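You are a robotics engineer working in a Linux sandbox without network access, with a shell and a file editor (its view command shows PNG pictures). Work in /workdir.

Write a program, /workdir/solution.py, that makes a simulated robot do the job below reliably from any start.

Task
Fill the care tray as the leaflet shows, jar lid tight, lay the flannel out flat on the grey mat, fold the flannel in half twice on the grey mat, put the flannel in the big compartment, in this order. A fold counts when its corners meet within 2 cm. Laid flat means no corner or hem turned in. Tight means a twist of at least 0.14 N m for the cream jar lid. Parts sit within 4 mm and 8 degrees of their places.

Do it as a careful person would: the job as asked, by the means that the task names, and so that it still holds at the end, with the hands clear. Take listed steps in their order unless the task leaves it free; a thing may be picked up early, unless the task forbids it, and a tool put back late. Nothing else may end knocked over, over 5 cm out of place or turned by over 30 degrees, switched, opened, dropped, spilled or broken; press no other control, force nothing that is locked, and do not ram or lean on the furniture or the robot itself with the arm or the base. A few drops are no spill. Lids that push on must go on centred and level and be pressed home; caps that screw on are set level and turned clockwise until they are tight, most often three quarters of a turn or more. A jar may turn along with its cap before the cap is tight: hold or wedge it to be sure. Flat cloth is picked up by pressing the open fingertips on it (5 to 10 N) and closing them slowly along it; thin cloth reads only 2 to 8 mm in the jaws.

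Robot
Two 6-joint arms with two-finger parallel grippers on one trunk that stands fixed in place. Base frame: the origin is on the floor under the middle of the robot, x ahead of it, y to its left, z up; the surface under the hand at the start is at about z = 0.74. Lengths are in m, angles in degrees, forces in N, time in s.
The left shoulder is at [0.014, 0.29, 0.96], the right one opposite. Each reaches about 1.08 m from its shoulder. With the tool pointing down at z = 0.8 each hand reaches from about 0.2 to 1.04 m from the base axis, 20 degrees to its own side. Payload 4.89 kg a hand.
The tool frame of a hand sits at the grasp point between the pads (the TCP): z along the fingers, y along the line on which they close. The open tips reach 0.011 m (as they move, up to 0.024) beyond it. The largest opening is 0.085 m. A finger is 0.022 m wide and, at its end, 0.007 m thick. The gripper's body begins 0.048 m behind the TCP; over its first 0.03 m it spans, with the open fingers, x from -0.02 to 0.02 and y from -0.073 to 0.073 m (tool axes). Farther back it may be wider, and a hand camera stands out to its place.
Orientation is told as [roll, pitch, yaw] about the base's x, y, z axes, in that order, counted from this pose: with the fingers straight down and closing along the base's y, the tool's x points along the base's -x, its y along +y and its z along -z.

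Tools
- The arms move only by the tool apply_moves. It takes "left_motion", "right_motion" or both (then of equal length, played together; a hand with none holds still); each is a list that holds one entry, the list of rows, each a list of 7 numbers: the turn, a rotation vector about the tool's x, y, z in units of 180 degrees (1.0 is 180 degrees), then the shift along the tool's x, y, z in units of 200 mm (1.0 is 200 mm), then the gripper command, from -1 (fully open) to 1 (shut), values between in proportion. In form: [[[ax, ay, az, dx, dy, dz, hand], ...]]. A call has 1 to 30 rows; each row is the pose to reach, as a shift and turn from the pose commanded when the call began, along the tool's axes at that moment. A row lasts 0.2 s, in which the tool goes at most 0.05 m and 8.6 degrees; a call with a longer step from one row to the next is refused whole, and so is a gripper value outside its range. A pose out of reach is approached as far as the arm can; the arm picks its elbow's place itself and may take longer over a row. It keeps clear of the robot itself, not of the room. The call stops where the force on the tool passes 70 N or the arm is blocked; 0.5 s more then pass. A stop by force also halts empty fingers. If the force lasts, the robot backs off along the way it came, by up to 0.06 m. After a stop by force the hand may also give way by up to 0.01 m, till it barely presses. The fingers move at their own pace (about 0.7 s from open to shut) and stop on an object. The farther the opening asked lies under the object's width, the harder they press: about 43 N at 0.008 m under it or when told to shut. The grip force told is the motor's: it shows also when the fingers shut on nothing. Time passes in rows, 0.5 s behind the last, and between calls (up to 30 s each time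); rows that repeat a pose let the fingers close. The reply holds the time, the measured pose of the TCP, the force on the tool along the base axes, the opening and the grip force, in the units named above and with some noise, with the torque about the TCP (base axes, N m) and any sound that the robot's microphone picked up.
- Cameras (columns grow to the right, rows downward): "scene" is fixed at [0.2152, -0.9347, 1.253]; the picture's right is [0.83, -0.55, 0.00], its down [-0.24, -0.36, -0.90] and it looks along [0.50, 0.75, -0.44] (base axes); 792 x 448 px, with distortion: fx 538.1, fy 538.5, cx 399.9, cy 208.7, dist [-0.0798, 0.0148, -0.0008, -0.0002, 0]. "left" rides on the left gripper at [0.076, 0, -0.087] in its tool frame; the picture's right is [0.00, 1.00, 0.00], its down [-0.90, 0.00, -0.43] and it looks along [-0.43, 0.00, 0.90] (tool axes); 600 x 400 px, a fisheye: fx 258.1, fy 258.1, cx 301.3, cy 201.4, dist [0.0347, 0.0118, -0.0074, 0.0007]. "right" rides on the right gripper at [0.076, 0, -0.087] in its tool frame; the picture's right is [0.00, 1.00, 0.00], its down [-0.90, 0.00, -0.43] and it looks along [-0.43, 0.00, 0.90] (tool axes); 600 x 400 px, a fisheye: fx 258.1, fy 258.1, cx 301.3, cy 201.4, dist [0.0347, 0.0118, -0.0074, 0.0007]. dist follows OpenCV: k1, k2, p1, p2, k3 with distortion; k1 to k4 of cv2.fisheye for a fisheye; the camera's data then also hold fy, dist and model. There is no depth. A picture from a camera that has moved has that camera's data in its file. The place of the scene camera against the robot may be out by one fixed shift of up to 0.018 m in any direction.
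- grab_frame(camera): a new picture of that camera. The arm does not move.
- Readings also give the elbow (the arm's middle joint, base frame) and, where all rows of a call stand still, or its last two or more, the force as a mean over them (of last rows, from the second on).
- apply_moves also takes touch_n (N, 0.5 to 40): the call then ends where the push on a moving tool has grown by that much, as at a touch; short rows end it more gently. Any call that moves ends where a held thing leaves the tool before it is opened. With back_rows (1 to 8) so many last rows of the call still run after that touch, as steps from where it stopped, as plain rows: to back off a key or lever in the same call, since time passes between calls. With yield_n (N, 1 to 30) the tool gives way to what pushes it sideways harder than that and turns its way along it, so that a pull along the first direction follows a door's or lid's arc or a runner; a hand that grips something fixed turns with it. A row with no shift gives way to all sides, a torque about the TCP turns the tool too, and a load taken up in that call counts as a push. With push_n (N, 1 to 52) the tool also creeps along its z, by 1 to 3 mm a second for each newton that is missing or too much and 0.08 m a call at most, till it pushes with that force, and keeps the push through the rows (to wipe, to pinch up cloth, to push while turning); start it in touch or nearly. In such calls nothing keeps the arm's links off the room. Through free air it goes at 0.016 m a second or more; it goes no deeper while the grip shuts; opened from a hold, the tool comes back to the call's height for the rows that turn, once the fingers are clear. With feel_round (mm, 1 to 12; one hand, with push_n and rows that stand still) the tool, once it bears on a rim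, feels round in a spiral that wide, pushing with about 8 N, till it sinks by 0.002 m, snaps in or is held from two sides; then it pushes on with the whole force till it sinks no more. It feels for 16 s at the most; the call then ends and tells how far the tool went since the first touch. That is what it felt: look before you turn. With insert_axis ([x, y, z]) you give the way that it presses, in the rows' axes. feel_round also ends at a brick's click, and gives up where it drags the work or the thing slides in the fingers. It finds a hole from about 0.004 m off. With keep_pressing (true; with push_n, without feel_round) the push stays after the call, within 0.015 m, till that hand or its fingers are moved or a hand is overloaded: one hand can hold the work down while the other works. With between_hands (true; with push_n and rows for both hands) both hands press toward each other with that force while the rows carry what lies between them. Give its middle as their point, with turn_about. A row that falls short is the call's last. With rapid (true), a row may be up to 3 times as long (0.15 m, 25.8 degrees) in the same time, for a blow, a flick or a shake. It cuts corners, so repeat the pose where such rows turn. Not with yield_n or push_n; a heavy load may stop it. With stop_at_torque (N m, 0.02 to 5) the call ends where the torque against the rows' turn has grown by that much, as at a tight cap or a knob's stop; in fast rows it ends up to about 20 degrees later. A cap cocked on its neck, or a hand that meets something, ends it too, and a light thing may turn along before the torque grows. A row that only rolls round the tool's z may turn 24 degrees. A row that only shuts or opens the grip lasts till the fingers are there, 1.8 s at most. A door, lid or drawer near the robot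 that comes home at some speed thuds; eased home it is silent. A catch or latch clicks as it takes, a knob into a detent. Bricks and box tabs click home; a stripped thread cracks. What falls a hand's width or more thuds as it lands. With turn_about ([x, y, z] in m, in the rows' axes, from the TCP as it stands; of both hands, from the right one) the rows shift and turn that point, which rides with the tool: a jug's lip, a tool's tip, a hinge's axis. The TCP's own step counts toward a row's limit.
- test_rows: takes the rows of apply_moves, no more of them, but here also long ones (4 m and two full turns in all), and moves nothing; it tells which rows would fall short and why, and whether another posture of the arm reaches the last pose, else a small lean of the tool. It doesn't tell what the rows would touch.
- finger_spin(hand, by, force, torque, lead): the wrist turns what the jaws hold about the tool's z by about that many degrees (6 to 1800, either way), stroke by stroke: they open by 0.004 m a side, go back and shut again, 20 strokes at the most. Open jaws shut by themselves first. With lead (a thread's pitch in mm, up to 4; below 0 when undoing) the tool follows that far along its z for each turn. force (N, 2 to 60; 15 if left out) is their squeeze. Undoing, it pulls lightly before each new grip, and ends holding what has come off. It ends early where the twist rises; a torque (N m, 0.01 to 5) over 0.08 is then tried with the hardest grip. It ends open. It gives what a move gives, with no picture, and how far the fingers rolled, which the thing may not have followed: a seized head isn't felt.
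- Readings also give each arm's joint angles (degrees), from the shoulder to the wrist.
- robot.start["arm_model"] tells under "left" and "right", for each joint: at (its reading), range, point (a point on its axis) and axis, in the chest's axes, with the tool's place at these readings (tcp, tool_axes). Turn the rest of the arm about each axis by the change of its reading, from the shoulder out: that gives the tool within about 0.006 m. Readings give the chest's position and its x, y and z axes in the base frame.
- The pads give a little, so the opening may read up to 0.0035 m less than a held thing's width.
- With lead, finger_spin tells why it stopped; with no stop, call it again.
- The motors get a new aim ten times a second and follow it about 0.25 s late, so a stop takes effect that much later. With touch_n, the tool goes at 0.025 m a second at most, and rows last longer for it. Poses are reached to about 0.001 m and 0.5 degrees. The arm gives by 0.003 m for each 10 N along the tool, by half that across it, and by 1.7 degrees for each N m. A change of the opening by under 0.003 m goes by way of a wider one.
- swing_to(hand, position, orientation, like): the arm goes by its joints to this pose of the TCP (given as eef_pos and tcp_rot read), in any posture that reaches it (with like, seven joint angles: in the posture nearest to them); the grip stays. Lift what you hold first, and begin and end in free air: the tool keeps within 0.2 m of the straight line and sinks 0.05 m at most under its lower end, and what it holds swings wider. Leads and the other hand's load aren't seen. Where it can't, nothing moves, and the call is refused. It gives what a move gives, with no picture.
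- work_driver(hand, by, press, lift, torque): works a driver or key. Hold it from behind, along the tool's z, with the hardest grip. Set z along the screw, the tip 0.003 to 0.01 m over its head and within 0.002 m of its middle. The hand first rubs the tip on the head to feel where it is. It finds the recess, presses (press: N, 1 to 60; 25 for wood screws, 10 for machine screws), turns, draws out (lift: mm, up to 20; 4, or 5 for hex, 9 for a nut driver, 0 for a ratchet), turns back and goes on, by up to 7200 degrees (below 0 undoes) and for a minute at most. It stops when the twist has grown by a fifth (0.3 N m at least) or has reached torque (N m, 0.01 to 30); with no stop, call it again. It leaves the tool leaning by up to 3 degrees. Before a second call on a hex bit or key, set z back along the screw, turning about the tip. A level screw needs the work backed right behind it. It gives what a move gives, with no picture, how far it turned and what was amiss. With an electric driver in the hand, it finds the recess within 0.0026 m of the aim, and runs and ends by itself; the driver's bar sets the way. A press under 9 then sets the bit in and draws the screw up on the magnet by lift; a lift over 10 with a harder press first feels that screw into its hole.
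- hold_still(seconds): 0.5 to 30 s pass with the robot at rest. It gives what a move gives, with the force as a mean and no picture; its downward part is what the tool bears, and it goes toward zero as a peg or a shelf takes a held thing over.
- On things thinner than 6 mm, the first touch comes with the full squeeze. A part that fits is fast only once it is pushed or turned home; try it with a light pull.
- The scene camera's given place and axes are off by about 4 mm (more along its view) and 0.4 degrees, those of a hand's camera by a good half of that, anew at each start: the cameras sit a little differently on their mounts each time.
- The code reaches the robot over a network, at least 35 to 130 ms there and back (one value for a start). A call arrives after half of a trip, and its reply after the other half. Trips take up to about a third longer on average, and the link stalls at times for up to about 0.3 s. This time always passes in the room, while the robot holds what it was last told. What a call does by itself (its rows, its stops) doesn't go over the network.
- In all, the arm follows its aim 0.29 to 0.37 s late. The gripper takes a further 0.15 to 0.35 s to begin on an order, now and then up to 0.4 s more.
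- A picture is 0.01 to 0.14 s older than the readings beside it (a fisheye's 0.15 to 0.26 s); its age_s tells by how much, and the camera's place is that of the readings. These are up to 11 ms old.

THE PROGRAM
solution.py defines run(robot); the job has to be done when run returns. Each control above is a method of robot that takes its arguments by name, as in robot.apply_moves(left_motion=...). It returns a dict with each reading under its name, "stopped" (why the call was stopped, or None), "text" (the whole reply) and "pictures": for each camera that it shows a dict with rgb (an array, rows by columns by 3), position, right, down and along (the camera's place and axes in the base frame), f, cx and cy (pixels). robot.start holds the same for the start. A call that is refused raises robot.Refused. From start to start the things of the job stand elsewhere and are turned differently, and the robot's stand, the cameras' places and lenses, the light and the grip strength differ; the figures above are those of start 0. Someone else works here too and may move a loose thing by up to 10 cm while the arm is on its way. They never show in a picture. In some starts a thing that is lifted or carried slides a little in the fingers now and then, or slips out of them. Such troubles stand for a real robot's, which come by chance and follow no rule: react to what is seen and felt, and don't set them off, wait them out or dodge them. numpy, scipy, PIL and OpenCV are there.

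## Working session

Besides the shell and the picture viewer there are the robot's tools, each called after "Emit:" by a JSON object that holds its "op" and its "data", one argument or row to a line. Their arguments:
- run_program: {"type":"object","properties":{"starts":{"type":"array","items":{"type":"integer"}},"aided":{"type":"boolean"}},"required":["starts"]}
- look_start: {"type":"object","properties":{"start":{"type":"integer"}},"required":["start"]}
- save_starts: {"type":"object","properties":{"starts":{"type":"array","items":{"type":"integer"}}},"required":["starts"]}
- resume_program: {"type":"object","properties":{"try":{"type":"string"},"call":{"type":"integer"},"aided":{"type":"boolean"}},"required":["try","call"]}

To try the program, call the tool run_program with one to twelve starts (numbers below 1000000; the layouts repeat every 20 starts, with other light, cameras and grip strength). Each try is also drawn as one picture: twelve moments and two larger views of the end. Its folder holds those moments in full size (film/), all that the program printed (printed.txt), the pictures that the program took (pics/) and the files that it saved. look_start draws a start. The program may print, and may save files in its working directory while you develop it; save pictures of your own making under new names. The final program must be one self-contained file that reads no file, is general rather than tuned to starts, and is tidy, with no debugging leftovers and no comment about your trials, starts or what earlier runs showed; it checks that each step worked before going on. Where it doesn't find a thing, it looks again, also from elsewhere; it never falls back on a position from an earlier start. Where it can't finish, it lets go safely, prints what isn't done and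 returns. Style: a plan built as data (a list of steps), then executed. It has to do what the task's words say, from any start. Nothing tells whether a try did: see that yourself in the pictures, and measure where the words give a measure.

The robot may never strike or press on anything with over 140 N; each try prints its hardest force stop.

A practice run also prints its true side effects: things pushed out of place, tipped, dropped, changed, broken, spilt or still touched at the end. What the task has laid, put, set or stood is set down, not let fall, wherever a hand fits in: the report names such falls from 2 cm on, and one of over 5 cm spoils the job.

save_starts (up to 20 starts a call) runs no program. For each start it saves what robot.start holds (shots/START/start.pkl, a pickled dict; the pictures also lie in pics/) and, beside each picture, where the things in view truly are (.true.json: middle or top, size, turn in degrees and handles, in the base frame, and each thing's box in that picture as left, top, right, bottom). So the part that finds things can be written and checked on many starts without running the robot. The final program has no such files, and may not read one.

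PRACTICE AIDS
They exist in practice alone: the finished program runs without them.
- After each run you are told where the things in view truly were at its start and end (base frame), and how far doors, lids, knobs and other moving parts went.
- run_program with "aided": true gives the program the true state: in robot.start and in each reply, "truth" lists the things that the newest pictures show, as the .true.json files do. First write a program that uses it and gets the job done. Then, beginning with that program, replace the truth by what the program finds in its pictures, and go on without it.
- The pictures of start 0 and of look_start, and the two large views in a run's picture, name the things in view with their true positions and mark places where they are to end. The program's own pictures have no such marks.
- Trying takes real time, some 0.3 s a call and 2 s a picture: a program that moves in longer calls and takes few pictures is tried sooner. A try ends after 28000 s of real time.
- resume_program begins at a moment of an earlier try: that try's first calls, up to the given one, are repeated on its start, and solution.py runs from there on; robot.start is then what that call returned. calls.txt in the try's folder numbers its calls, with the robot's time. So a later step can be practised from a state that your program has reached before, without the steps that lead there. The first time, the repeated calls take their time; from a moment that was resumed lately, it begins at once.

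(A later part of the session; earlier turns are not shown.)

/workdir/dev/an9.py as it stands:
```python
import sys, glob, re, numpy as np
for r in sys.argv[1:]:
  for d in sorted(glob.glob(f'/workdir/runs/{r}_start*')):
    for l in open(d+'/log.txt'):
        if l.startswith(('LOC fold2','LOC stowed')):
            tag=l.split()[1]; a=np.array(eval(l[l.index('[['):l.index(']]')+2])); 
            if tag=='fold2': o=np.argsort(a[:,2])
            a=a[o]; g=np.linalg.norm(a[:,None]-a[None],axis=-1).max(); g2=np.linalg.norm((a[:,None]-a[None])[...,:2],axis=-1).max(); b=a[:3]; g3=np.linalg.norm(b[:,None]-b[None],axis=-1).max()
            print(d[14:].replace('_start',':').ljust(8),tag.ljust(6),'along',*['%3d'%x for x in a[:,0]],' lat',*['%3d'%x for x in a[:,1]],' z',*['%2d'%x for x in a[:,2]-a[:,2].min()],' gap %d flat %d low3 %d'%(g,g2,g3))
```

```bash
cd /workdir && for d in 052_start117 046_start102 052_start83 053_start98; do echo == $d; grep -B9 "SHOW.* stowed" runs/$d/log.txt | cut -c1-200 | head -9; done; python3 dev/fold2.py 2>&1 | tail -2; cat dev/fold2.py | head -30; cat dev/t8.py; cat dev/exp.py | head -40
```

```text
== 052_start117
#150 apply t=374  r [0.7259, 0.0464, 0.9179] [-0.1, 0.0, -7.4] F[0.4, -0.5, 0.3] w0.0080
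#151 apply t=380  r [0.7017, -0.149, 0.7792] [15.0, -0.1, -6.9] F[-0.5, 0.3, -0.3] w0.0080
#152 apply t=381  r [0.7017, -0.149, 0.7792] [15.0, -0.1, -6.9] F[0.1, -0.1, -0.5] w0.0300
#153 apply t=383  r [0.7001, -0.1555, 0.8804] [0.1, -0.1, -7.0] F[-0.3, 0.3, 0.2] w0.0300
#154 apply t=386  r [0.747, -0.0991, 0.933] [-0.3, 0.1, 0.0] F[-0.2, 0.0, 0.4] w0.0853
#155 pic right FL [[0.636, -0.024, 0.747], [0.782, 0.031, 0.743], [0.709, 0.045, 0.743], [0.659, -0.027, 0.753]] open 0.35 top 0.785
#156 apply t=388  r [0.7464, -0.0572, 1.052] [0.1, 0.2, 0.1] F[0.4, 0.1, -0.7] w0.0853
#157 pic right FL [[0.636, -0.024, 0.747], [0.782, 0.031, 0.743], [0.709, 0.045, 0.743], [0.659, -0.027, 0.753]] open 0.35 top 0.785
LOC stowed [[-47, 49, 0], [49, -74, -4], [41, 0, -4], [-43, 26, 6]] [144.0, 182.0]
== 046_start102
#107 apply t=280  r [0.5874, 0.0609, 0.7686] [7.9, -0.1, -68.4] F[0.4, 0.4, 0.1] w0.0371
#108 apply t=284 {'push_n': 8} r [0.6046, 0.0682, 0.768] [8.0, 0.1, -68.4] F[-4.6, -1.0, 7.3] w0.0081
#109 apply t=287  r [0.6916, -0.0828, 0.918] [0.0, 0.1, -21.9] F[-1.0, 0.3, 0.3] w0.0077
#110 apply t=293  r [0.617, -0.2618, 0.7787] [15.4, -0.2, -22.0] F[0.0, -0.5, 0.1] w0.0077
#111 apply t=295  r [0.617, -0.2618, 0.7786] [15.4, -0.2, -22.0] F[-0.8, -0.3, 0.1] w0.0299
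#112 apply t=296  r [0.6132, -0.2676, 0.8791] [-0.3, 0.0, -21.8] F[0.0, -0.6, 0.2] w0.0299
#113 apply t=299  r [0.6784, -0.22, 0.9347] [0.2, 0.0, 0.2] F[0.1, -0.6, -0.4] w0.0851
#114 pic right FL [[0.617, -0.127, 0.75], [0.599, -0.14, 0.751], [0.686, -0.084, 0.765], [0.69, -0.096, 0.748]] open 0.26 top 0.797
LOC stowed [[-27, 21, -4], [-47, 32, -3], [42, -22, 11], [33, -31, -6]] [201.0, 117.0]
== 052_start83
#174 apply t=444  r [0.6415, -0.0366, 0.7675] [8.1, 0.0, -74.1] F[-0.9, -0.4, 2.8] w0.0404
#175 apply t=448 {'push_n': 8} r [0.6571, -0.0316, 0.7681] [7.6, -0.1, -74.3] F[-5.1, -1.7, 7.4] w0.0067
#176 apply t=452  r [0.6075, -0.1572, 0.9181] [-0.2, -0.1, 0.5] F[0.5, -0.5, 0.3] w0.0034
#177 apply t=458  r [0.6097, -0.3538, 0.778] [15.5, -0.3, 0.4] F[0.9, -0.3, 1.5] w0.0034
#178 apply t=460  r [0.6094, -0.3541, 0.7772] [15.5, -0.2, 0.4] F[-0.8, 0.0, 0.2] w0.0306
#179 apply t=461  r [0.6101, -0.359, 0.8769] [-0.3, 0.0, 0.4] F[-0.6, 0.1, 0.0] w0.0306
#180 apply t=464  r [0.6508, -0.304, 0.9366] [-0.1, 0.1, 0.3] F[0.9, -0.4, -0.7] w0.0849
#181 pic right FL [[0.542, -0.251, 0.758], [0.543, -0.249, 0.747], [0.548, -0.236, 0.758], [0.553, -0.232, 0.759]] open 0.27 top 0.767
LOC stowed [[-9, 4, 3], [-7, 3, -8], [6, -1, 3], [10, -6, 4]] [139.0, 141.0]
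== 053_start98
#145 apply t=377 {'push_n': 8} r [0.6081, 0.02, 0.7684] [8.2, 0.0, -73.1] F[-4.8, -1.3, 7.4] w0.0054
HANG 0.0 0.0054
#146 apply t=381  r [0.629, -0.1086, 0.9182] [0.0, 0.0, -0.5] F[-0.1, -0.6, -0.8] w0.0050
#147 apply t=387  r [0.6273, -0.3031, 0.7784] [14.9, 0.1, -0.1] F[-0.1, -0.1, 0.2] w0.0050
#148 apply t=389  r [0.6273, -0.3032, 0.7783] [15.2, -0.3, -0.1] F[-0.2, 0.5, -0.5] w0.0302
#149 apply t=390  r [0.6274, -0.3101, 0.8794] [-0.2, 0.2, -0.3] F[0.3, -0.2, -0.5] w0.0302
#150 apply t=392  r [0.6666, -0.254, 0.9324] [0.2, 0.4, 0.2] F[0.0, -0.4, -0.4] w0.0853
#151 pic right FL [[0.556, -0.198, 0.749], [0.561, -0.202, 0.747], [0.569, -0.199, 0.772], [0.579, -0.196, 0.765]] open 0.25 top 0.772
LOC stowed [[1, 10, -9], [-3, 5, -11], [0, -3, 14], [3, -13, 7]] [143.0, 132.0]
                    ~~~~~~~~^^^
IndexError: list index out of range
import sys, os; sys.path.insert(0,'/workdir/dev')
from corners import *
# usage: fold2.py TAG cols RUN...   enhanced close-ups
def mats(d):
    s=d.split('start')[-1]
    for dd in [d]+sorted(glob.glob('/workdir/runs/*_start'+s))[::-1]:
        if dd<=d:
            try: return logged(dd,'mat')[1], logged(dd,'tray')[1]
            except Exception: pass
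tiles=[]; N=int(sys.argv[2]); S=1920//N
for r in sys.argv[3:]:
  for d in sorted(glob.glob(f'/workdir/runs/{r}_start*')):
    last=None
    for l in open(d+'/log.txt'):
        w=l.split()
        if w and w[0]=='SHOW':
            if w[2] in sys.argv[1].split(',') and (w[2]!=last or len(sys.argv[1].split(','))>1):
                me=mats(d); f=d+'/p%03d.pkl'%int(w[1]); v=load_view(f,me[0])
                if v.hand=='right': v=load_view(f,me[1])
                T=np.array(v.truth['flannel']['own_corners']); m=np.array(v.truth['flannel']['centre'][:2]); gap=np.linalg.norm(T[:,None]-T[None],axis=-1).max()
                R=0.105 if w[2]!='fold1' else 0.16
                if gap<0.06 or w[2]=='fold1':
                    ch=Chart([v],m-R,m+R+0.002,0.748,2*R/S); im=chart_image(ch)[:S,:S].copy()
                    g=im.astype(np.float32); y=(g[...,2]>g[...,0]*1.5).astype(np.float32)[...,None]; b=cv2.GaussianBlur(g*y,(0,0),12)/(cv2.GaussianBlur(y,(0,0),12)[...,None]+1e-3)
                    g=np.clip(np.where(y>0,(g-b)*3+b*0.9,g),0,255).astype(np.uint8)
                    for k,t in enumerate(T): cv2.circle(g,chart_px(ch,t),2,(0,0,255),-1)
                    cv2.putText(g,'%s %s %s'%(d[14:].replace('_start',':'),w[2][:2],' '.join(w[w.index('gap')+1:w.index('FL')])),(3,S-5),0,0.5,(255,255,255),1); tiles.append(g)
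            last=w[2]
while len(tiles)%N: tiles.append(tiles[0]*0)
cv2.imwrite('/workdir/view/a.png',np.vstack([np.hstack(tiles[k:k+N]) for k in range(0,len(tiles),N)]))
def run(robot):
    import glob, json, re
    robot = Spy(robot); job = Job(Arms(robot)); n = start_number()
    def logged(key):
        l = next(l for f in sorted(glob.glob('/workdir/runs/*_start%d/log.txt' % n))[::-1] for l in open(f) if l.startswith(key + ' '))
        v = [float(x) for x in re.findall(r'-?\d+\.?\d*(?:e-?\d+)?', l)]
        return Pose(np.array(v[:3]), yawed(v[3])), np.array(v[4:])
    job.mat, job.mount_error['left'] = logged('mat')
    job.tray, job.mount_error['right'] = logged('tray')
    try: exec(open("/workdir/dev/exp.py").read(), dict(globals(), job=job, robot=robot, arms=job.arms, N=n))
    except Trouble as e: print('TROUBLE', e); log('TROUBLE', e)
    finally: own_sheet(); os.system("cp /workdir/view/e.png /workdir/view/e_%s.png" % os.path.basename(os.getcwd())[:3]); print('\n'.join(STORY))
V = variant(); P.update(V)
def state(tag):
    cloth = see_cloth(job, job.mat.xy, 0.36)
    corners, flaws = cloth.flaws(job.mat.yaw); m = corners + flaws
    T = np.array(robot.truth['flannel']['own_corners']); T = np.array([T[np.linalg.norm(T[:, :2] - c, axis=1).argmin()] for c in corners])
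    d = lambda m: np.round(np.linalg.norm(m[:2] - m[2:], axis=1) * 1e3); sd = lambda m: np.round(np.linalg.norm(m - np.roll(m, -1, 0), axis=1) * 1e3)
    show(job, cloth, tag)
    STORY.append('  flaws %s diag %s true %s sides %s true %s z %s' % (np.round(np.linalg.norm(flaws, axis=1) * 1e3), d(m), d(T), sd(m), sd(T), np.round((T[:, 2] - 0.743) * 1e3)))
    return corners
c = state('start')
for k in V['ks']:
    draw_under(job, 'left' if k in (1, 2) else 'right', c[k], c[k - 2], V['d'])
    c = state('drawn%d' % k)
```

```bash
cd /workdir && cat dev/an5.py; python3 dev/an5.py 052 053 054 2>&1 | cut -c1-220; python3 dev/an9.py 052 053 054 2>&1 | cut -c1-200
```

```text
import sys, glob, re, numpy as np
def nums(s): return np.array([float(x) for x in re.findall(r'-?\d+\.?\d*(?:e-?\d+)?', s)])
def FL(l): return nums(l.split('FL [')[1].split('open')[0]).reshape(4,3)
def hands(l):
    return {m.group(1):(nums(m.group(2)),nums(m.group(3)),nums(m.group(4)),float(m.group(5))) for m in re.finditer(r' ([lr]) \[(.*?)\] \[(.*?)\] F\[(.*?)\] w([\d.]+)',l)}
for d in sorted(sum((glob.glob('/workdir/runs/%s_start*'%r) for r in sys.argv[1:]),[])):
    L=open(d+'/log.txt').read().split('\n'); first=True
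    for i,l in enumerate(L):
        if l.startswith('SHOW') and ' fold1 ' in l and first:
            first=False
            j=max(k for k in range(i) if 'push_n' in L[k] and len(hands(L[k]))==2)
            k=max(k for k in range(j) if ' pic ' in L[k])
            T0=FL(L[k]); T1=FL(l); c=T0.mean(0)
            idx={(int(np.sign(t[0]-c[0])),int(np.sign(t[1]-c[1]))):n for n,t in enumerate(T0)}
            if len(idx)<4: continue
            left=np.array([-np.sin(np.radians(20)),np.cos(np.radians(20)),0]); al=np.array([left[1],-left[0],0])
            fl,fr,nl,nr=idx[1,1],idx[1,-1],idx[-1,1],idx[-1,-1]
            u=(T0[fl]+T0[nl]-T0[fr]-T0[nr]); u/=np.linalg.norm(u)
            txt='skew %3.0f %3.0f  a %3.0f %3.0f b %3.0f %3.0f'%tuple(1e3*np.array([(T0[fl]-T0[nl])@u,(T0[fr]-T0[nr])@u,(T1[fl]-T1[nl])@al,(T1[fr]-T1[nr])@al,(T1[fl]-T1[nl])@left,(T1[fr]-T1[nr])@left]))
            i2=next((k for k in range(i,len(L)) if L[k].startswith('SHOW') and ' fold2 ' in L[k]),None)
            if i2:
                j=min(k for k in range(i,i2) if 'push_n' in L[k] and len(hands(L[k]))==2); H=hands(L[j-1]); H2=hands(L[j]); T2=FL(L[i2])
                # bottom = far half (inner); leading = near end (right corners)
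                txt+=' | off in %3.0f out %3.0f w %.1f %.1f'%(1e3*(H['l'][0]-(T1[fl]+T1[fr])/2)@al,1e3*(H['l'][0]-(T1[nl]+T1[nr])/2)@al,H2['l'][3]*1e3,H2['r'][3]*1e3)
                m=T2.mean(0); o=[nr,fr,fl,nl]
                txt+=' along '+' '.join('%4.0f'%(1e3*(T2[n]-m)@al) for n in o)+' lat '+' '.join('%4.0f'%(1e3*(T2[n]-m)@left) for n in o)+' z '+' '.join('%2.0f'%(1e3*(T2[n][2]-.742)) for n in o)
                txt+=' gap %d'%(1e3*np.linalg.norm(T2[:,None]-T2[None],axis=-1).max())
            print(d[14:].replace('_start',':').ljust(8),txt)
052:102  skew   4   5  a   3   2 b  -2  -1 | off in  -3 out  -0 w 2.3 1.7 along  -10   -6   20   -4 lat    3    5  -11    2 z  1 10  3 10 gap 33
052:105  skew  -4  -6  a  -7 -14 b   4  -7 | off in   5 out  -6 w 4.6 2.0 along   -8   14   -5   -1 lat   -7  -11   12    7 z  1  1  1 12 gap 30
052:108  skew -20  -9  a -13  -7 b -11   2 | off in   9 out  -1 w 4.4 4.6 along  -17   -1   25   -7 lat   51  -52  -57   57 z  6  1 11 10 gap 118
052:114  skew  -1   7  a  -1  13 b  -2  -9 | off in  -6 out  -0 w 1.6 2.0 along  -27    8   17    3 lat   10    1   -1  -10 z  1  1  4 10 gap 45
052:117  skew   1  -1  a   3  -1 b  -5  -2 | off in  -2 out  -0 w 3.1 2.3 along   -7    3    5   -1 lat    3   -3   -1    1 z  1  1  8 13 gap 14
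052:81   skew   2   0  a  -3  -8 b   1  -0 | off in   3 out  -2 w 4.2 3.4 along  -10    3    4    2 lat    2   -0    0   -2 z  7  9 11 14 gap 14
052:83   skew   5   3  a   2  -3 b  -2   0 | off in  -1 out  -2 w 4.2 2.9 along   -7    2    4    1 lat    2    1   -1   -2 z  1  6  7  9 gap 13
052:84   skew   0   2  a  -0  -2 b   2  -2 | off in   1 out  -0 w 4.8 1.9 along   -8    2    5    1 lat    4   -0    0   -4 z  1  1  6 14 gap 17
052:87   skew   0   9  a  -2  -3 b  -2  -2 | off in   3 out   1 w 4.6 1.8 along   -9    3    3    4 lat   15    3   -6  -12 z  1 14  5 11 gap 31
052:99   skew  15   6  a   9   1 b  -4  -1 | off in   0 out   5 w 2.4 2.7 along   -7    3    4    0 lat    6   -1    1   -5 z  1  1  2  6 gap 14
053:80   skew   4   2  a   3  -1 b  -1  -1 | off in   1 out   1 w 2.9 2.5 along   -8    3    5   -0 lat    5   -6    0    0 z  1  1  3  6 gap 15
053:82   skew   6   1  a   7   1 b  -1  -0 | off in  -2 out   2 w 4.2 2.9 along   -6    2    3    0 lat    4   -2    2   -4 z  1  2  5 13 gap 15
053:85   skew   2  11  a   1   8 b  -3 -13 | off in  -4 out   0 w 3.2 3.0 along   -7   -3    7    2 lat    7  -12    5   -1 z  1  1  6 10 gap 19
053:86   skew   5  15  a   2   9 b  -2 -12 | off in  -4 out   1 w 4.0 4.7 along   -5   -7    9    3 lat    5   -9    1    2 z  1  3  6  9 gap 18
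053:88   skew   0  -1  a  -0  -5 b  -1  -1 | off in   3 out   0 w 3.2 2.4 along   -6   10    0   -4 lat   -2   -5    4    3 z  1  5  3  9 gap 16
053:89   skew   3  10  a   0   8 b  -2 -10 | off in  -4 out   0 w 2.7 2.9 along   -7    2    3    1 lat    3   -4    2   -1 z  1  1  6 10 gap 12
053:92   skew  13   5  a  11   1 b  -3  -1 | off in   0 out   6 w 2.9 1.5 along   -6    4    8   -5 lat   -9    2    6    0 z  1  4  4 12 gap 20
053:96   skew   1  -2  a   2  -2 b   0  -2 | off in   2 out   2 w 3.2 4.6 along   -6    3    6   -3 lat   -2   -3    3    2 z  1  1  6 12 gap 13
053:98   skew  -6  -4  a  -0  -4 b -12  -1 | off in   4 out   2 w 5.5 2.7 along   -7    4    2    1 lat    4    2   -6   -1 z  2  3 15 20 gap 20
054:100  skew  -5  -4  a  -3  -4 b  -1   1 | off in   2 out  -1 w 3.2 2.1 along   -9   15   -4   -2 lat   -1  -13    5    9 z  1  2  1  8 gap 28
054:103  skew   2   1  a   1  -2 b  -1  -2
054:104  skew   4   2  a  -0  -5 b  -1  -1 | off in   1 out  -1 w 2.7 2.9 along   -7   17   -4   -5 lat   -1   -5    3    3 z  1  2  2  9 gap 24
054:106  skew  -1   0  a  -3  -7 b  -1  -2 | off in   4 out  -0 w 2.4 5.7 along   -7    1    5    1 lat   -6    5    1   -0 z  1  1  2  7 gap 13
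054:107  skew  -1  -3  a  -2  -5 b   2  -1 | off in   3 out  -1 w 2.4 3.5 along   -7   17   -6   -4 lat    1  -10    9    1 z  1  3  1  5 gap 29
054:109  skew   6   3  a   2  -2 b   0  -2 | off in   3 out   3 w 4.8 5.0 along   -4   -5    9   -0 lat    5  -11    2    4 z  3  4  8 15 gap 19
054:111  skew   3   6  a  -1  -3 b  -1  -3 | off in   1 out  -1 w 2.8 2.3 along   -7    6    6   -5 lat   -0   -8    4    4 z  2  5  5 10 gap 16
054:113  skew   2  -2  a   2  -5 b  -2   1 | off in   1 out  -1 w 2.4 2.7 along   -4    7   -2   -2 lat   -0   -5    9   -3 z  1  5  5  7 gap 16
054:115  skew   1  -0  a   4  -2 b   2  -2 | off in   1 out   2 w 2.6 3.9 along   -8    4    6   -1 lat   -1   -2    4   -0 z  1  2  3 17 gap 17
054:116  skew  -4  -1  a   8  -5 b  -1  -2 | off in   3 out   5 w 4.1 2.7 along   -6    6    8   -7 lat    3    1   -3   -2 z  1  5  5 25 gap 24
052:102  fold2  along -10  21  -4  -6  lat   2  -9   2   5  z  0  2  9  9  gap 32 flat 32 low3 32
052:102  stowed along  -7  17 -11   1  lat   2  -8   4   3  z  0  6 10  8  gap 30 flat 30 low3 30
052:105  fold2  along  -6  14  -8  -1  lat  11 -11  -7   7  z  0  0  0 11  gap 29 flat 29 low3 29
052:105  stowed along  -6  11   4  -8  lat   8  -7  -8   7  z  1  7  0 11  gap 23 flat 23 low3 23
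052:108  fold2  along  21 -37 -30  46  lat -47  39  49 -41  z  0  5  9 10  gap 117 flat 117 low3 109
052:114  fold2  along   8 -28  17   3  lat   1   9  -1 -10  z  0  0  3  9  gap 46 flat 46 low3 46
052:114  stowed along   6 -13  11  -4  lat   5   2  -2  -5  z  0  0  5 16  gap 24 flat 24 low3 24
052:117  fold2  along  -7   3   5  -1  lat   3  -3  -1   1  z  0  0  7 12  gap 14 flat 12 low3 14
052:117  stowed along -47  49  41 -43  lat  49 -74   0  26  z  4  0  0 10  gap 156 flat 156 low3 156
052:81   fold2  along -10   3   4   2  lat   2   0   0  -2  z  0  2  4  7  gap 14 flat 14 low3 14
052:81   stowed along  -4   3   2  -1  lat  -1   1  -1   1  z  0  5  6 10  gap 10 flat 7 low3 8
052:83   fold2  along  -7   2   4   1  lat   2   1  -1  -2  z  0  5  6  8  gap 12 flat 11 low3 12
052:83   stowed along  -7   6  10  -9  lat   3  -1  -6   4  z  0 11 12 11  gap 22 flat 21 low3 22
052:84   fold2  along   2  -8   5   1  lat   0   4   0  -4  z  0  0  5 13  gap 17 flat 13 low3 14
052:84   stowed along   0  -5   7  -2  lat   4   7  -4  -7  z  1  0  6 18  gap 23 flat 16 low3 17
052:87   fold2  along  -9   3   3   3  lat  15  -6 -12   3  z  0  4 10 13  gap 31 flat 29 low3 31
052:87   stowed along   3   4  -8   2  lat  12 -14  -5   6  z  0  5  7 14  gap 26 flat 26 low3 26
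052:99   fold2  along   3  -8   4   0  lat  -1   5   1  -5  z  0  0  1  5  gap 13 flat 12 low3 12
052:99   stowed along   3  -1   5  -7  lat   2   6   1  -9  z  4  0  5  7  gap 17 flat 16 low3 9
053:80   fold2  along  -8   3   5   0  lat   5  -6   0   0  z  0  0  2  5  gap 15 flat 15 low3 15
053:80   stowed along  -3   2   3  -1  lat   2  -4   1   1  z  0  0  4  7  gap 9 flat 7 low3 7
053:82   fold2  along  -6   2   3   0  lat   4  -2   2  -4  z  0  1  4 12  gap 15 flat 10 low3 10
053:82   stowed along   0   1   2  -3  lat   8   3   5 -16  z  0  2  6 10  gap 26 flat 24 low3 7
053:85   fold2  along  -3  -6   7   2  lat -11   7   5  -1  z  0  0  5  9  gap 19 flat 18 low3 19
053:86   fold2  along  -5  -6   9   3  lat   5  -9   2   3  z  0  2  5  8  gap 18 flat 18 low3 18
053:86   stowed along   4  -7   7  -4  lat   3  -9   3   3  z  0  3  9  9  gap 19 flat 18 low3 19
053:88   fold2  along  -6   0  10  -4  lat  -2   4  -5   2  z  0  2  4  8  gap 16 flat 16 low3 16
053:89   fold2  along  -7   2   3   1  lat   3  -4   2  -1  z  0  0  5  9  gap 12 flat 11 low3 11
053:89   stowed along  -2   4   6  -8  lat   1  -2   1   1  z  0  0  6  7  gap 14 flat 14 low3 10
053:92   fold2  along  -7   8   4  -5  lat  -9   6   2   0  z  0  3  3 11  gap 21 flat 21 low3 21
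053:96   fold2  along   3  -6   6  -3  lat  -3  -2   3   2  z  0  0  5 11  gap 13 flat 13 low3 13
053:96   stowed along   5  -1   7 -10  lat  -1   0   0   1  z  0  0  5 11  gap 18 flat 17 low3 9
053:98   fold2  along  -7   4   2   2  lat   4   3  -5  -1  z  0  1 13 18  gap 20 flat 12 low3 18
053:98   stowed along  -3   1   3   0  lat   5  10 -13  -3  z  0  2 18 25  gap 28 flat 23 low3 28
054:100  fold2  along  -9  -4  15  -2  lat  -1   5 -13   9  z  0  0  1  7  gap 28 flat 27 low3 26
054:104  fold2  along  -7  17  -4  -5  lat  -1  -5   2   3  z  0  1  1  8  gap 24 flat 24 low3 24
054:104  fold2  along -20   5   9   5  lat   1   0   4  -4  z  0  1  5  8  gap 29 flat 29 low3 29
054:104  stowed along   7  -1  -3  -3  lat  -4   2   9  -6  z  3  0  5  6  gap 16 flat 16 low3 16
054:104  stowed along   7  -1  -3  -3  lat  -3   1   8  -7  z  2  0  6  4  gap 15 flat 15 low3 15
054:104  stowed along  10  -2  -3  -4  lat  -2   1   1   0  z  0  2 15  7  gap 20 flat 14 low3 20
054:106  fold2  along  -7   1   5   1  lat  -6   5   1   0  z  0  0  1  6  gap 13 flat 13 low3 13
054:106  fold2  along  -9   2   6   1  lat  -6   4   1   1  z  0  0  0  5  gap 16 flat 16 low3 16
054:107  fold2  along  -6  -7  17  -4  lat   9   1 -10   1  z  0  0  2  4  gap 29 flat 29 low3 29
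054:109  fold2  along  -4  -5   9   0  lat   5 -11   2   4  z  0  1  5 12  gap 19 flat 19 low3 19
054:109  stowed along  -1   0   9  -8  lat   5 -11   1   5  z  0  4  8 13  gap 20 flat 17 low3 16
054:109  stowed along   0   0   8  -8  lat   3  -8   2   3  z  0  7  8 14  gap 17 flat 16 low3 13
054:109  stowed along  -1   1  10 -10  lat   3 -10   4   3  z  0  6  6 31  gap 32 flat 20 low3 16
054:111  fold2  along  -7   6   6  -5  lat   0   4  -8   4  z  0  3  3  8  gap 17 flat 16 low3 15
054:111  fold2  along  -8   7   5  -5  lat   0   4  -8   5  z  0  3  3  8  gap 17 flat 16 low3 15
054:113  fold2  along  -4  -2   7  -2  lat   0   8  -5  -3  z  0  4  4  6  gap 15 flat 15 low3 15
054:113  fold2  along  -7   0   8  -1  lat   0   8  -4  -4  z  0  3  3  6  gap 15 flat 15 low3 15
054:115  fold2  along  -8   4   6  -1  lat  -1  -2   4   0  z  0  1  2 16  gap 17 flat 14 low3 15
054:115  fold2  along -12   4   8   0  lat  -1  -2   3   0  z  0  1  2 17  gap 20 flat 20 low3 20
054:116  fold2  along  -6   6   7  -7  lat   3   1  -3  -2  z  0  4  4 24  gap 24 flat 14 low3 14
054:116  fold2  along  -8   8   6  -7  lat   4  -2   1  -2  z  0  4  5 24  gap 25 flat 17 low3 17
```

```bash
cd /workdir && cat dev/corners.py | head -30; cat dev/an7.py; cat dev/mk; cat dev/t10.py; cat dev/mock.py | head -60; cat /tmp/m.py
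```

```text
import sys, glob, re; sys.path.insert(0, '/workdir'); sys.path.insert(0, '/workdir/dev')
from solution import *
def logged(d, key):
    l = next(l for l in open(d + '/log.txt') if l.startswith(key + ' '))
    v = [float(x) for x in re.findall(r'-?\d+\.?\d*(?:e-?\d+)?', l)]
    return Pose(np.array(v[:3]), yawed(v[3])), np.array(v[4:])
def shows(run, tag):
    for d in sorted(glob.glob(f'/workdir/runs/{run}_start*')):
        for l in open(d + '/log.txt'):
            w = l.split()
            if w and w[0] == 'SHOW' and (tag is None or w[2] in tag):
                mat, me = logged(d, 'mat'); v = load_view(d + '/p%03d.pkl' % int(w[1]), me)
                if v.hand == 'right': v = load_view(d + '/p%03d.pkl' % int(w[1]), logged(d, 'tray')[1])
                yield d.split('start')[-1], int(w[1]), w[2], v, mat
if __name__ == '__main__':
    tiles = []
    for s, n, tag, v, mat in shows(sys.argv[1], sys.argv[2].split(',')):
        cl = spot_cloth([v], mat.xy, 0.3); T = np.array(v.truth['flannel']['own_corners']); box, size = cl.box(0)
        for c in cl.corners(box.yaw):
            t = T[np.linalg.norm(T[:, :2] - c, axis=1).argmin()]; m = c + 0.022 * unit(cl.middle - c)
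            ch = Chart([v], m - 0.04, m + 0.04, MAT_TOP + 0.003, 0.0005); im = chart_image(ch)[:160, :160].copy(); cv2.circle(im, chart_px(ch, t), 2, (0, 0, 255), -1)
            cv2.putText(im, '%s:%d z%d' % (s, n, (t[2] - 0.743) * 1e3), (2, 12), 0, 0.45, (255, 255, 255), 1); tiles.append(im)
    while len(tiles) % 12: tiles.append(tiles[0] * 0)
    cv2.imwrite('/workdir/view/a.png', np.vstack([np.hstack(tiles[k:k + 12]) for k in range(0, len(tiles), 12)]))
import sys, os; sys.path.insert(0,'/workdir/dev')
from corners import *
# usage: an7.py TAG RUNS  silhouette features against the true gap
out=[]
for r in sys.argv[2:]:
  for d in sorted(glob.glob(f'/workdir/runs/{r}_start*')):
    last=None
    for l in open(d+'/log.txt'):
        w=l.split()
        if w and w[0]=='SHOW':
            if w[2]==sys.argv[1] and last!=w[2]:
                f=d+'/p%03d.pkl'%int(w[1])
                try: v=load_view(f,logged(d,'mat')[1])
                except Exception: continue
                if v.hand=='right': v=load_view(f,logged(d,'tray')[1])
                T=np.array(v.truth['flannel']['own_corners']); m=np.array(v.truth['flannel']['centre'][:2])
                D=np.sort(np.linalg.norm(T[:,None]-T[None],axis=-1)[np.triu_indices(4,1)]); D2=np.sort(np.linalg.norm((T[:,None]-T[None])[...,:2],axis=-1)[np.triu_indices(4,1)])
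                k=1 if w[2]=='fold1' else -1
                c=spot_cloth([v],m,0.3,MAT_TOP+(0.003 if w[2]=='fold1' else 0.006 if w[2]=='fold2' else 0.011))
                if c is None or D[k]>0.06: continue
                box,size=c.box(20 if w[2]!='stowed' else 0); loc=(c.outline-box.xy)@box.R[:2,:2]; ext=np.ptp(loc,axis=0)
                rect=np.sort(cv2.minAreaRect(c.outline.astype(np.float32)*1000)[1])
                corners,flaws=c.flaws(box.yaw); sq=corners+flaws; sides=np.linalg.norm(sq-np.roll(sq,-1,0),axis=1)
                out.append((D[k],'%s gap %2d xy %2d share %.3f box %s ext %s rect %s sides %s flaws %s'%(d[14:].replace('_start',':').ljust(8),D[k]*1e3,D2[k]*1e3,c.share,np.round(size*1e3).astype(int),np.round(ext*1e3).astype(int),np.round(rect).astype(int),np.round(sides*1e3).astype(int),np.round(np.linalg.norm(flaws,axis=1)*1e3).astype(int))))
            last=w[2]
for _,t in sorted(out): print(t)
#!/bin/sh
cd /workdir; cat src/*.py dev/devlib.py dev/$1.py > solution.py; python3 -c "import solution"
def run(robot):
    robot = Spy(robot); job = Job(Arms(robot)); n = start_number()
    try:
        find_mat(job); log('mat', job.mat.p, job.mat.yaw, job.mount_error['left'])
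        find_tray(job); note_places(job)
        for part in PARTS[:5]: seat_part(job, part)
        screw_lid(job)
        clear_mat(job)
        job.look("right", job.tray.xy, 0.3); job.park("right")
        for part in PARTS: log('END', part.name, err(job, part, seat_of(job, part)))
    except Trouble as e: print('TROUBLE', e); log('FAILED', e)
import sys, os, glob, pickle; sys.path.insert(0, '/workdir'); sys.path.insert(0, '/workdir/dev')
os.makedirs('/tmp/mock_start20', exist_ok=True); os.chdir('/tmp/mock_start20')
from solution import *
import solution, truth as T
class Mock:
    class Refused(Exception): pass
    def __init__(s):
        s.start = dict(T.start(0)); s.r = {k: v for k, v in s.start.items() if k not in ('pictures', 'truth')}; s.truth = {}; s.n = 0; s.pic = None
    def apply_moves(s, **kw):
        for h in HANDS:
            if h + '_motion' in kw:
                rows = np.array(kw[h + '_motion'][0]); assert 1 <= len(rows) <= 30, len(rows)
                o = Pose(np.array(s.r[h + '_eef_pos']), Rotation.from_euler('xyz', s.r[h + '_tcp_rot'], degrees=True).as_matrix() @ DOWN); prev = o
                for r in rows:
                    p = o @ Pose(r[3:6] * 0.2, turned(r[:3] * np.pi)); assert np.linalg.norm(p.p - prev.p) <= 0.05 and angle_between(p.R, prev.R) <= 8.6 and abs(r[6]) <= 1; prev = p
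                s.r[h + '_eef_pos'] = p.p; s.r[h + '_tcp_rot'] = Rotation.from_matrix(p.R @ DOWN).as_euler('xyz', degrees=True); s.r[h + '_width'] = max(0.002, (1 - r[6]) / 2 * OPEN)
                if VERB: print(h[0], len(rows), np.round(p.p, 3), np.round(s.r[h + '_tcp_rot']), round(s.r[h + '_width'], 3), {k: v for k, v in kw.items() if 'motion' not in k} or '')
        return dict(s.r, stopped=None, text='')
    def grab_frame(s, camera): return {'pictures': {camera: s.pic}}
VERB = False
def setup(run='026_start20'):
    m = Mock(); job = Job(Arms(m)); job.mat = Pose(np.array([0.628, 0.045, MAT_TOP]), np.eye(3)); job.tray = Pose(np.array([0.859, -0.38, TABLE]), yawed(-175))
    return m, job
def cloth_of(f):
    v = load_view(f); return spot_cloth([v], np.array([0.62, 0.05]), 0.3)
exec(open('/workdir/dev/mock.py').read())
m, job = setup()
L = [l.split() for l in open('/workdir/runs/032_start82/log.txt') if l.startswith('SHOW')]
cl = [spot_cloth([load_view('/workdir/runs/032_start82/p%03d.pkl' % int(w[1]))], np.array([0.72, 0.05 + 0.2 * (k == 0)]), 0.3) for k, w in enumerate(L[:7])]
job.mat = Pose(np.array([0.728, 0.045, MAT_TOP]), np.eye(3))
solution.see_cloth = lambda *a: job.cloth; solution.show = lambda *a: None; solution.find_tray_again = lambda *a: None
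VERB = False; m.pic = pickle.load(open("/workdir/runs/032_start82/p%03d.pkl" % int(L[3][1]), "rb"))["pic"]
drag_out(job, best_tip(job, cl[0], lambda t: 0, 0), 0.016); print('--')
c, tips = best_pair(job, cl[1], lambda t: 0, None); spread(job, cl[1], tips, False); print('--')
VERB = False
c, tips = best_pair(job, cl[2], lambda t: 0, None); spread(job, cl[2], tips, True); spread(job, cl[3], cl[3].corner_tips(0)[:2], False); P['ops']='LA'; print(cl[3].blunt(0))
job.cloth = cl[3]; print(smooth_corners(job, cl[3], False))
job.cloth = cl[5]; stow(job); print('ok')
for f, k in ((fold_once, 3), (fold_again, 4)):
    job.cloth = cl[k]; solution.see_cloth = lambda *a: cl[k + (f is fold_again)]
    try: f(job); print('ok')
    except Trouble as e: print(e)

P['rounds']=4; job.cloth=cl[3]; solution.see_cloth = lambda *a: job.cloth
try: lay_flat(job)
except Trouble as e: print(e)
print(STORY)
```

```bash
cd /workdir && python3 dev/an7.py stowed 047 052 053 054 2>&1 | cut -c1-170; echo; python3 dev/an7.py fold2 047 052 053 054 2>&1 | cut -c1-170
```

```text
053:80   gap  9 xy  8 share 0.277 box [135 136] ext [139 141] rect [139 141] sides [134 138 139 132] flaws [3 2 1 2]
052:81   gap 10 xy  7 share 0.273 box [135 135] ext [137 141] rect [137 141] sides [134 133 137 137] flaws [4 2 2 8]
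047:105  gap 13 xy 11 share 0.263 box [135 131] ext [137 137] rect [137 137] sides [131 137 129 132] flaws [4 4 3 6]
053:89   gap 14 xy 13 share 0.262 box [132 132] ext [135 140] rect [135 140] sides [136 132 127 133] flaws [8 1 1 7]
054:104  gap 15 xy 15 share 0.259 box [135 130] ext [142 134] rect [134 142] sides [131 142 131 123] flaws [ 4 10  3  4]
052:99   gap 17 xy 16 share 0.272 box [134 136] ext [136 138] rect [136 138] sides [140 137 135 130] flaws [4 6 7 1]
053:96   gap 18 xy 16 share 0.272 box [134 136] ext [137 140] rect [137 140] sides [137 133 136 134] flaws [4 2 1 9]
053:86   gap 18 xy 17 share 0.262 box [133 132] ext [136 136] rect [136 136] sides [133 134 130 132] flaws [8 1 1 8]
054:109  gap 19 xy 17 share 0.271 box [134 136] ext [138 143] rect [138 143] sides [136 138 134 130] flaws [5 5 3 4]
047:99   gap 22 xy 22 share 0.279 box [137 136] ext [143 148] rect [143 148] sides [145 142 128 132] flaws [ 3 11  2  6]
052:84   gap 22 xy 16 share 0.271 box [137 133] ext [145 140] rect [139 145] sides [131 145 134 130] flaws [8 9 4 9]
052:83   gap 23 xy 21 share 0.277 box [135 137] ext [139 148] rect [138 148] sides [146 139 131 132] flaws [11 12  4  4]
052:105  gap 23 xy 23 share 0.276 box [141 134] ext [143 140] rect [140 143] sides [139 147 130 133] flaws [ 9 16  5  5]
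052:114  gap 25 xy 24 share 0.268 box [133 136] ext [137 148] rect [137 148] sides [147 142 129 123] flaws [13 14  1  3]
047:108  gap 25 xy 25 share 0.290 box [136 143] ext [140 150] rect [140 149] sides [148 138 139 135] flaws [5 5 9 4]
053:82   gap 26 xy 24 share 0.260 box [134 130] ext [139 140] rect [139 139] sides [123 140 137 128] flaws [9 4 2 5]
047:87   gap 26 xy 26 share 0.277 box [142 132] ext [144 141] rect [139 146] sides [130 141 133 142] flaws [10  3  9 10]
052:87   gap 26 xy 26 share 0.287 box [142 138] ext [151 145] rect [145 150] sides [129 151 148 135] flaws [ 4  3 22  7]
047:81   gap 27 xy 22 share 0.271 box [134 135] ext [136 140] rect [136 140] sides [138 135 132 134] flaws [3 5 1 7]
053:98   gap 28 xy 23 share 0.269 box [140 128] ext [145 136] rect [136 145] sides [128 144 127 135] flaws [3 5 4 8]
047:94   gap 29 xy 29 share 0.282 box [133 142] ext [141 143] rect [141 143] sides [141 141 141 128] flaws [ 3 11  4  4]
052:102  gap 31 xy 31 share 0.287 box [139 142] ext [141 155] rect [141 155] sides [145 138 139 140] flaws [17 13  4 12]
047:114  gap 33 xy 31 share 0.286 box [142 135] ext [150 140] rect [140 150] sides [136 149 135 137] flaws [6 4 5 6]

053:89   gap 12 xy 11 share 0.271 box [136 132] ext [141 137] rect [136 141] sides [134 134 130 137] flaws [3 4 1 1]
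052:83   gap 13 xy 12 share 0.269 box [135 133] ext [139 136] rect [136 139] sides [130 135 136 135] flaws [4 3 3 1]
054:106  gap 13 xy 13 share 0.264 box [133 134] ext [137 138] rect [137 139] sides [133 138 135 127] flaws [4 7 4 4]
053:96   gap 13 xy 12 share 0.271 box [137 134] ext [140 137] rect [136 140] sides [133 136 135 137] flaws [8 4 1 8]
052:99   gap 14 xy 13 share 0.268 box [136 134] ext [139 138] rect [138 139] sides [128 134 140 138] flaws [ 3  2  7 13]
052:117  gap 14 xy 13 share 0.273 box [137 134] ext [140 136] rect [136 140] sides [133 137 134 136] flaws [4 3 2 9]
052:81   gap 14 xy 14 share 0.268 box [136 132] ext [139 134] rect [135 138] sides [133 136 131 136] flaws [7 4 3 1]
053:82   gap 15 xy  9 share 0.271 box [135 134] ext [140 136] rect [136 140] sides [133 133 134 137] flaws [3 3 2 2]
053:80   gap 15 xy 15 share 0.274 box [135 135] ext [140 140] rect [139 140] sides [130 135 140 135] flaws [2 3 5 3]
054:113  gap 16 xy 16 share 0.267 box [133 136] ext [140 140] rect [140 140] sides [133 131 138 135] flaws [5 8 9 6]
053:88   gap 16 xy 16 share 0.273 box [137 134] ext [144 138] rect [138 144] sides [129 142 138 132] flaws [ 5  9 10  3]
054:111  gap 16 xy 16 share 0.280 box [140 135] ext [145 139] rect [139 144] sides [132 143 138 137] flaws [ 5 10  2  6]
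054:115  gap 17 xy 14 share 0.271 box [135 133] ext [142 137] rect [137 142] sides [132 137 134 135] flaws [4 7 0 5]
052:84   gap 17 xy 14 share 0.270 box [137 133] ext [139 138] rect [138 139] sides [131 139 136 135] flaws [9 5 3 0]
047:105  gap 18 xy 15 share 0.272 box [135 134] ext [139 139] rect [138 139] sides [132 135 137 134] flaws [0 4 2 4]
053:86   gap 18 xy 18 share 0.272 box [136 133] ext [139 136] rect [136 139] sides [132 136 134 136] flaws [2 5 3 2]
054:109  gap 19 xy 18 share 0.276 box [138 133] ext [143 138] rect [137 143] sides [132 138 134 137] flaws [3 4 1 1]
053:85   gap 19 xy 19 share 0.275 box [137 134] ext [143 138] rect [139 142] sides [130 136 138 138] flaws [7 5 3 1]
053:98   gap 20 xy 13 share 0.270 box [136 133] ext [140 135] rect [135 139] sides [132 133 134 137] flaws [5 1 2 2]
053:92   gap 20 xy 20 share 0.270 box [135 133] ext [142 136] rect [135 142] sides [132 132 134 139] flaws [9 4 5 3]
047:94   gap 22 xy 22 share 0.270 box [138 132] ext [147 138] rect [138 147] sides [129 152 138 123] flaws [ 1  4 10  3]
047:87   gap 23 xy 22 share 0.276 box [133 140] ext [138 143] rect [138 142] sides [139 136 141 130] flaws [3 8 5 2]
047:108  gap 23 xy 22 share 0.285 box [141 135] ext [151 137] rect [137 151] sides [135 151 136 134] flaws [3 8 6 8]
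054:104  gap 24 xy 24 share 0.281 box [143 134] ext [153 137] rect [137 153] sides [132 156 137 129] flaws [ 9 10  9  0]
054:116  gap 24 xy 15 share 0.269 box [136 132] ext [139 138] rect [138 139] sides [129 136 134 136] flaws [5 5 2 3]
047:99   gap 26 xy 25 share 0.281 box [137 137] ext [144 142] rect [142 144] sides [132 143 143 133] flaws [ 4  5 13  3]
054:100  gap 28 xy 27 share 0.279 box [140 134] ext [149 141] rect [140 149] sides [130 144 139 136] flaws [ 8  3 14  6]
054:104  gap 29 xy 28 share 0.273 box [137 134] ext [140 136] rect [136 140] sides [134 134 134 139] flaws [ 2  4  1 12]
054:107  gap 29 xy 29 share 0.287 box [143 137] ext [150 143] rect [143 149] sides [131 153 143 134] flaws [ 5 10 19  3]
052:105  gap 30 xy 30 share 0.275 box [135 138] ext [144 144] rect [143 144] sides [130 142 146 128] flaws [ 3  2 14  6]
052:87   gap 31 xy 29 share 0.279 box [137 137] ext [140 152] rect [140 152] sides [125 136 151 140] flaws [ 4  4 10 15]
047:81   gap 31 xy 28 share 0.275 box [134 135] ext [141 145] rect [139 145] sides [131 133 142 136] flaws [ 2  3  4 11]
052:102  gap 33 xy 33 share 0.283 box [143 134] ext [153 138] rect [137 153] sides [130 152 139 137] flaws [ 6  7 16  4]
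047:114  gap 41 xy 41 share 0.284 box [136 140] ext [144 144] rect [143 144] sides [138 146 143 129] flaws [3 7 8 2]
052:114  gap 45 xy 45 share 0.269 box [143 129] ext [150 133] rect [132 150] sides [132 150 126 138] flaws [11 15  7 10]
```

```bash
cd /workdir && ls runs/029_start47 | tr '\n' ' ' | cut -c1-400; echo; for d in runs/028_start* runs/029_start*; do echo "== $d $(grep -c . $d/log.txt) $(grep -E '^#.* t=' $d/log.txt | tail -1 | cut -d' ' -f3)"; grep -E "TROUBLE|FAILED" $d/log.txt | cut -c1-150 | head -5; done; cat runs/029_start47/printed.txt | head -20; ls runs/029_start47/film
```

```text
calls.txt film film.png log.txt p003.pkl p005.pkl p007.pkl p009.pkl p012.pkl p014.pkl p016.pkl p018.pkl p020.pkl p022.pkl p024.pkl p026.pkl p028.pkl p030.pkl p035.pkl p046.pkl p054.pkl p056.pkl p058.pkl p060.pkl p062.pkl p064.pkl p066.pkl p068.pkl p070.pkl p072.pkl p074.pkl p076.pkl p078.pkl p080.pkl p082.pkl p084.pkl p086.pkl p088.pkl p090.pkl p092.pkl p094.pkl p096.pkl p098.pkl p100.pkl p102.pkl

== runs/028_start41 168 t=239
== runs/028_start42 255 t=370
TROUBLE stopped in row 9 (right hand): the held thing left the tool; the commanded pose is now the measured one
TROUBLE stopped in row 10 (right hand): the held thing left the tool; the commanded pose is now the measured one
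TROUBLE the suede block was not caught
TROUBLE stopped in row 8 (right hand): the held thing left the tool; the commanded pose is now the measured one
== runs/028_start43 171 t=222
== runs/028_start47 161 t=194
TROUBLE stopped in row 13 (right hand): the held thing left the tool; the commanded pose is now the measured one
TROUBLE stopped in row 9 (right hand): the held thing left the tool; the commanded pose is now the measured one
TROUBLE the cream jar lid was not caught
== runs/028_start52 171 t=235
== runs/028_start55 171 t=233
== runs/029_start40 167 t=276
== runs/029_start42 193 t=434
TROUBLE the cream jar lid has slid in the fingers
TROUBLE the right hand fell short
FAILED the right hand fell short
== runs/029_start44 188 t=306
== runs/029_start45 197 t=308
== runs/029_start47 877 t=1243
TROUBLE stopped in row 16 (right hand): the held thing left the tool; the commanded pose is now the measured one
TROUBLE the brown polish tin does not show clearly
TROUBLE the brown polish tin does not show clearly
TROUBLE the brown polish tin does not show clearly
TROUBLE the brown polish tin is not in the fingers
== runs/029_start49 191 t=304
== runs/029_start51 208 t=290
TROUBLE the brown polish tin is not in the fingers
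TROUBLE the brown polish tin is not in the fingers
TROUBLE the brown polish tin is not in the fingers
TROUBLE the brown polish tin is not in the fingers
TROUBLE the brown polish tin is not in the fingers
== runs/029_start53 187 t=303
TROUBLE stopped in row 8 (right hand): the held thing left the tool; the commanded pose is now the measured one
== runs/029_start55 177 t=298
TROUBLE stopped in row 18 (right hand): the held thing left the tool; the commanded pose is now the measured one
== runs/029_start56 168 t=306
== runs/029_start57 176 t=298
== runs/029_start59 176 t=279
TROUBLE the brown polish tin does not sit in its pocket
00_0s.png
01_44s.png
02_84s.png
03_131s.png
04_200s.png
05_289s.png
06_406s.png
07_564s.png
08_774s.png
09_907s.png
10_1064s.png
11_1243s.png
```

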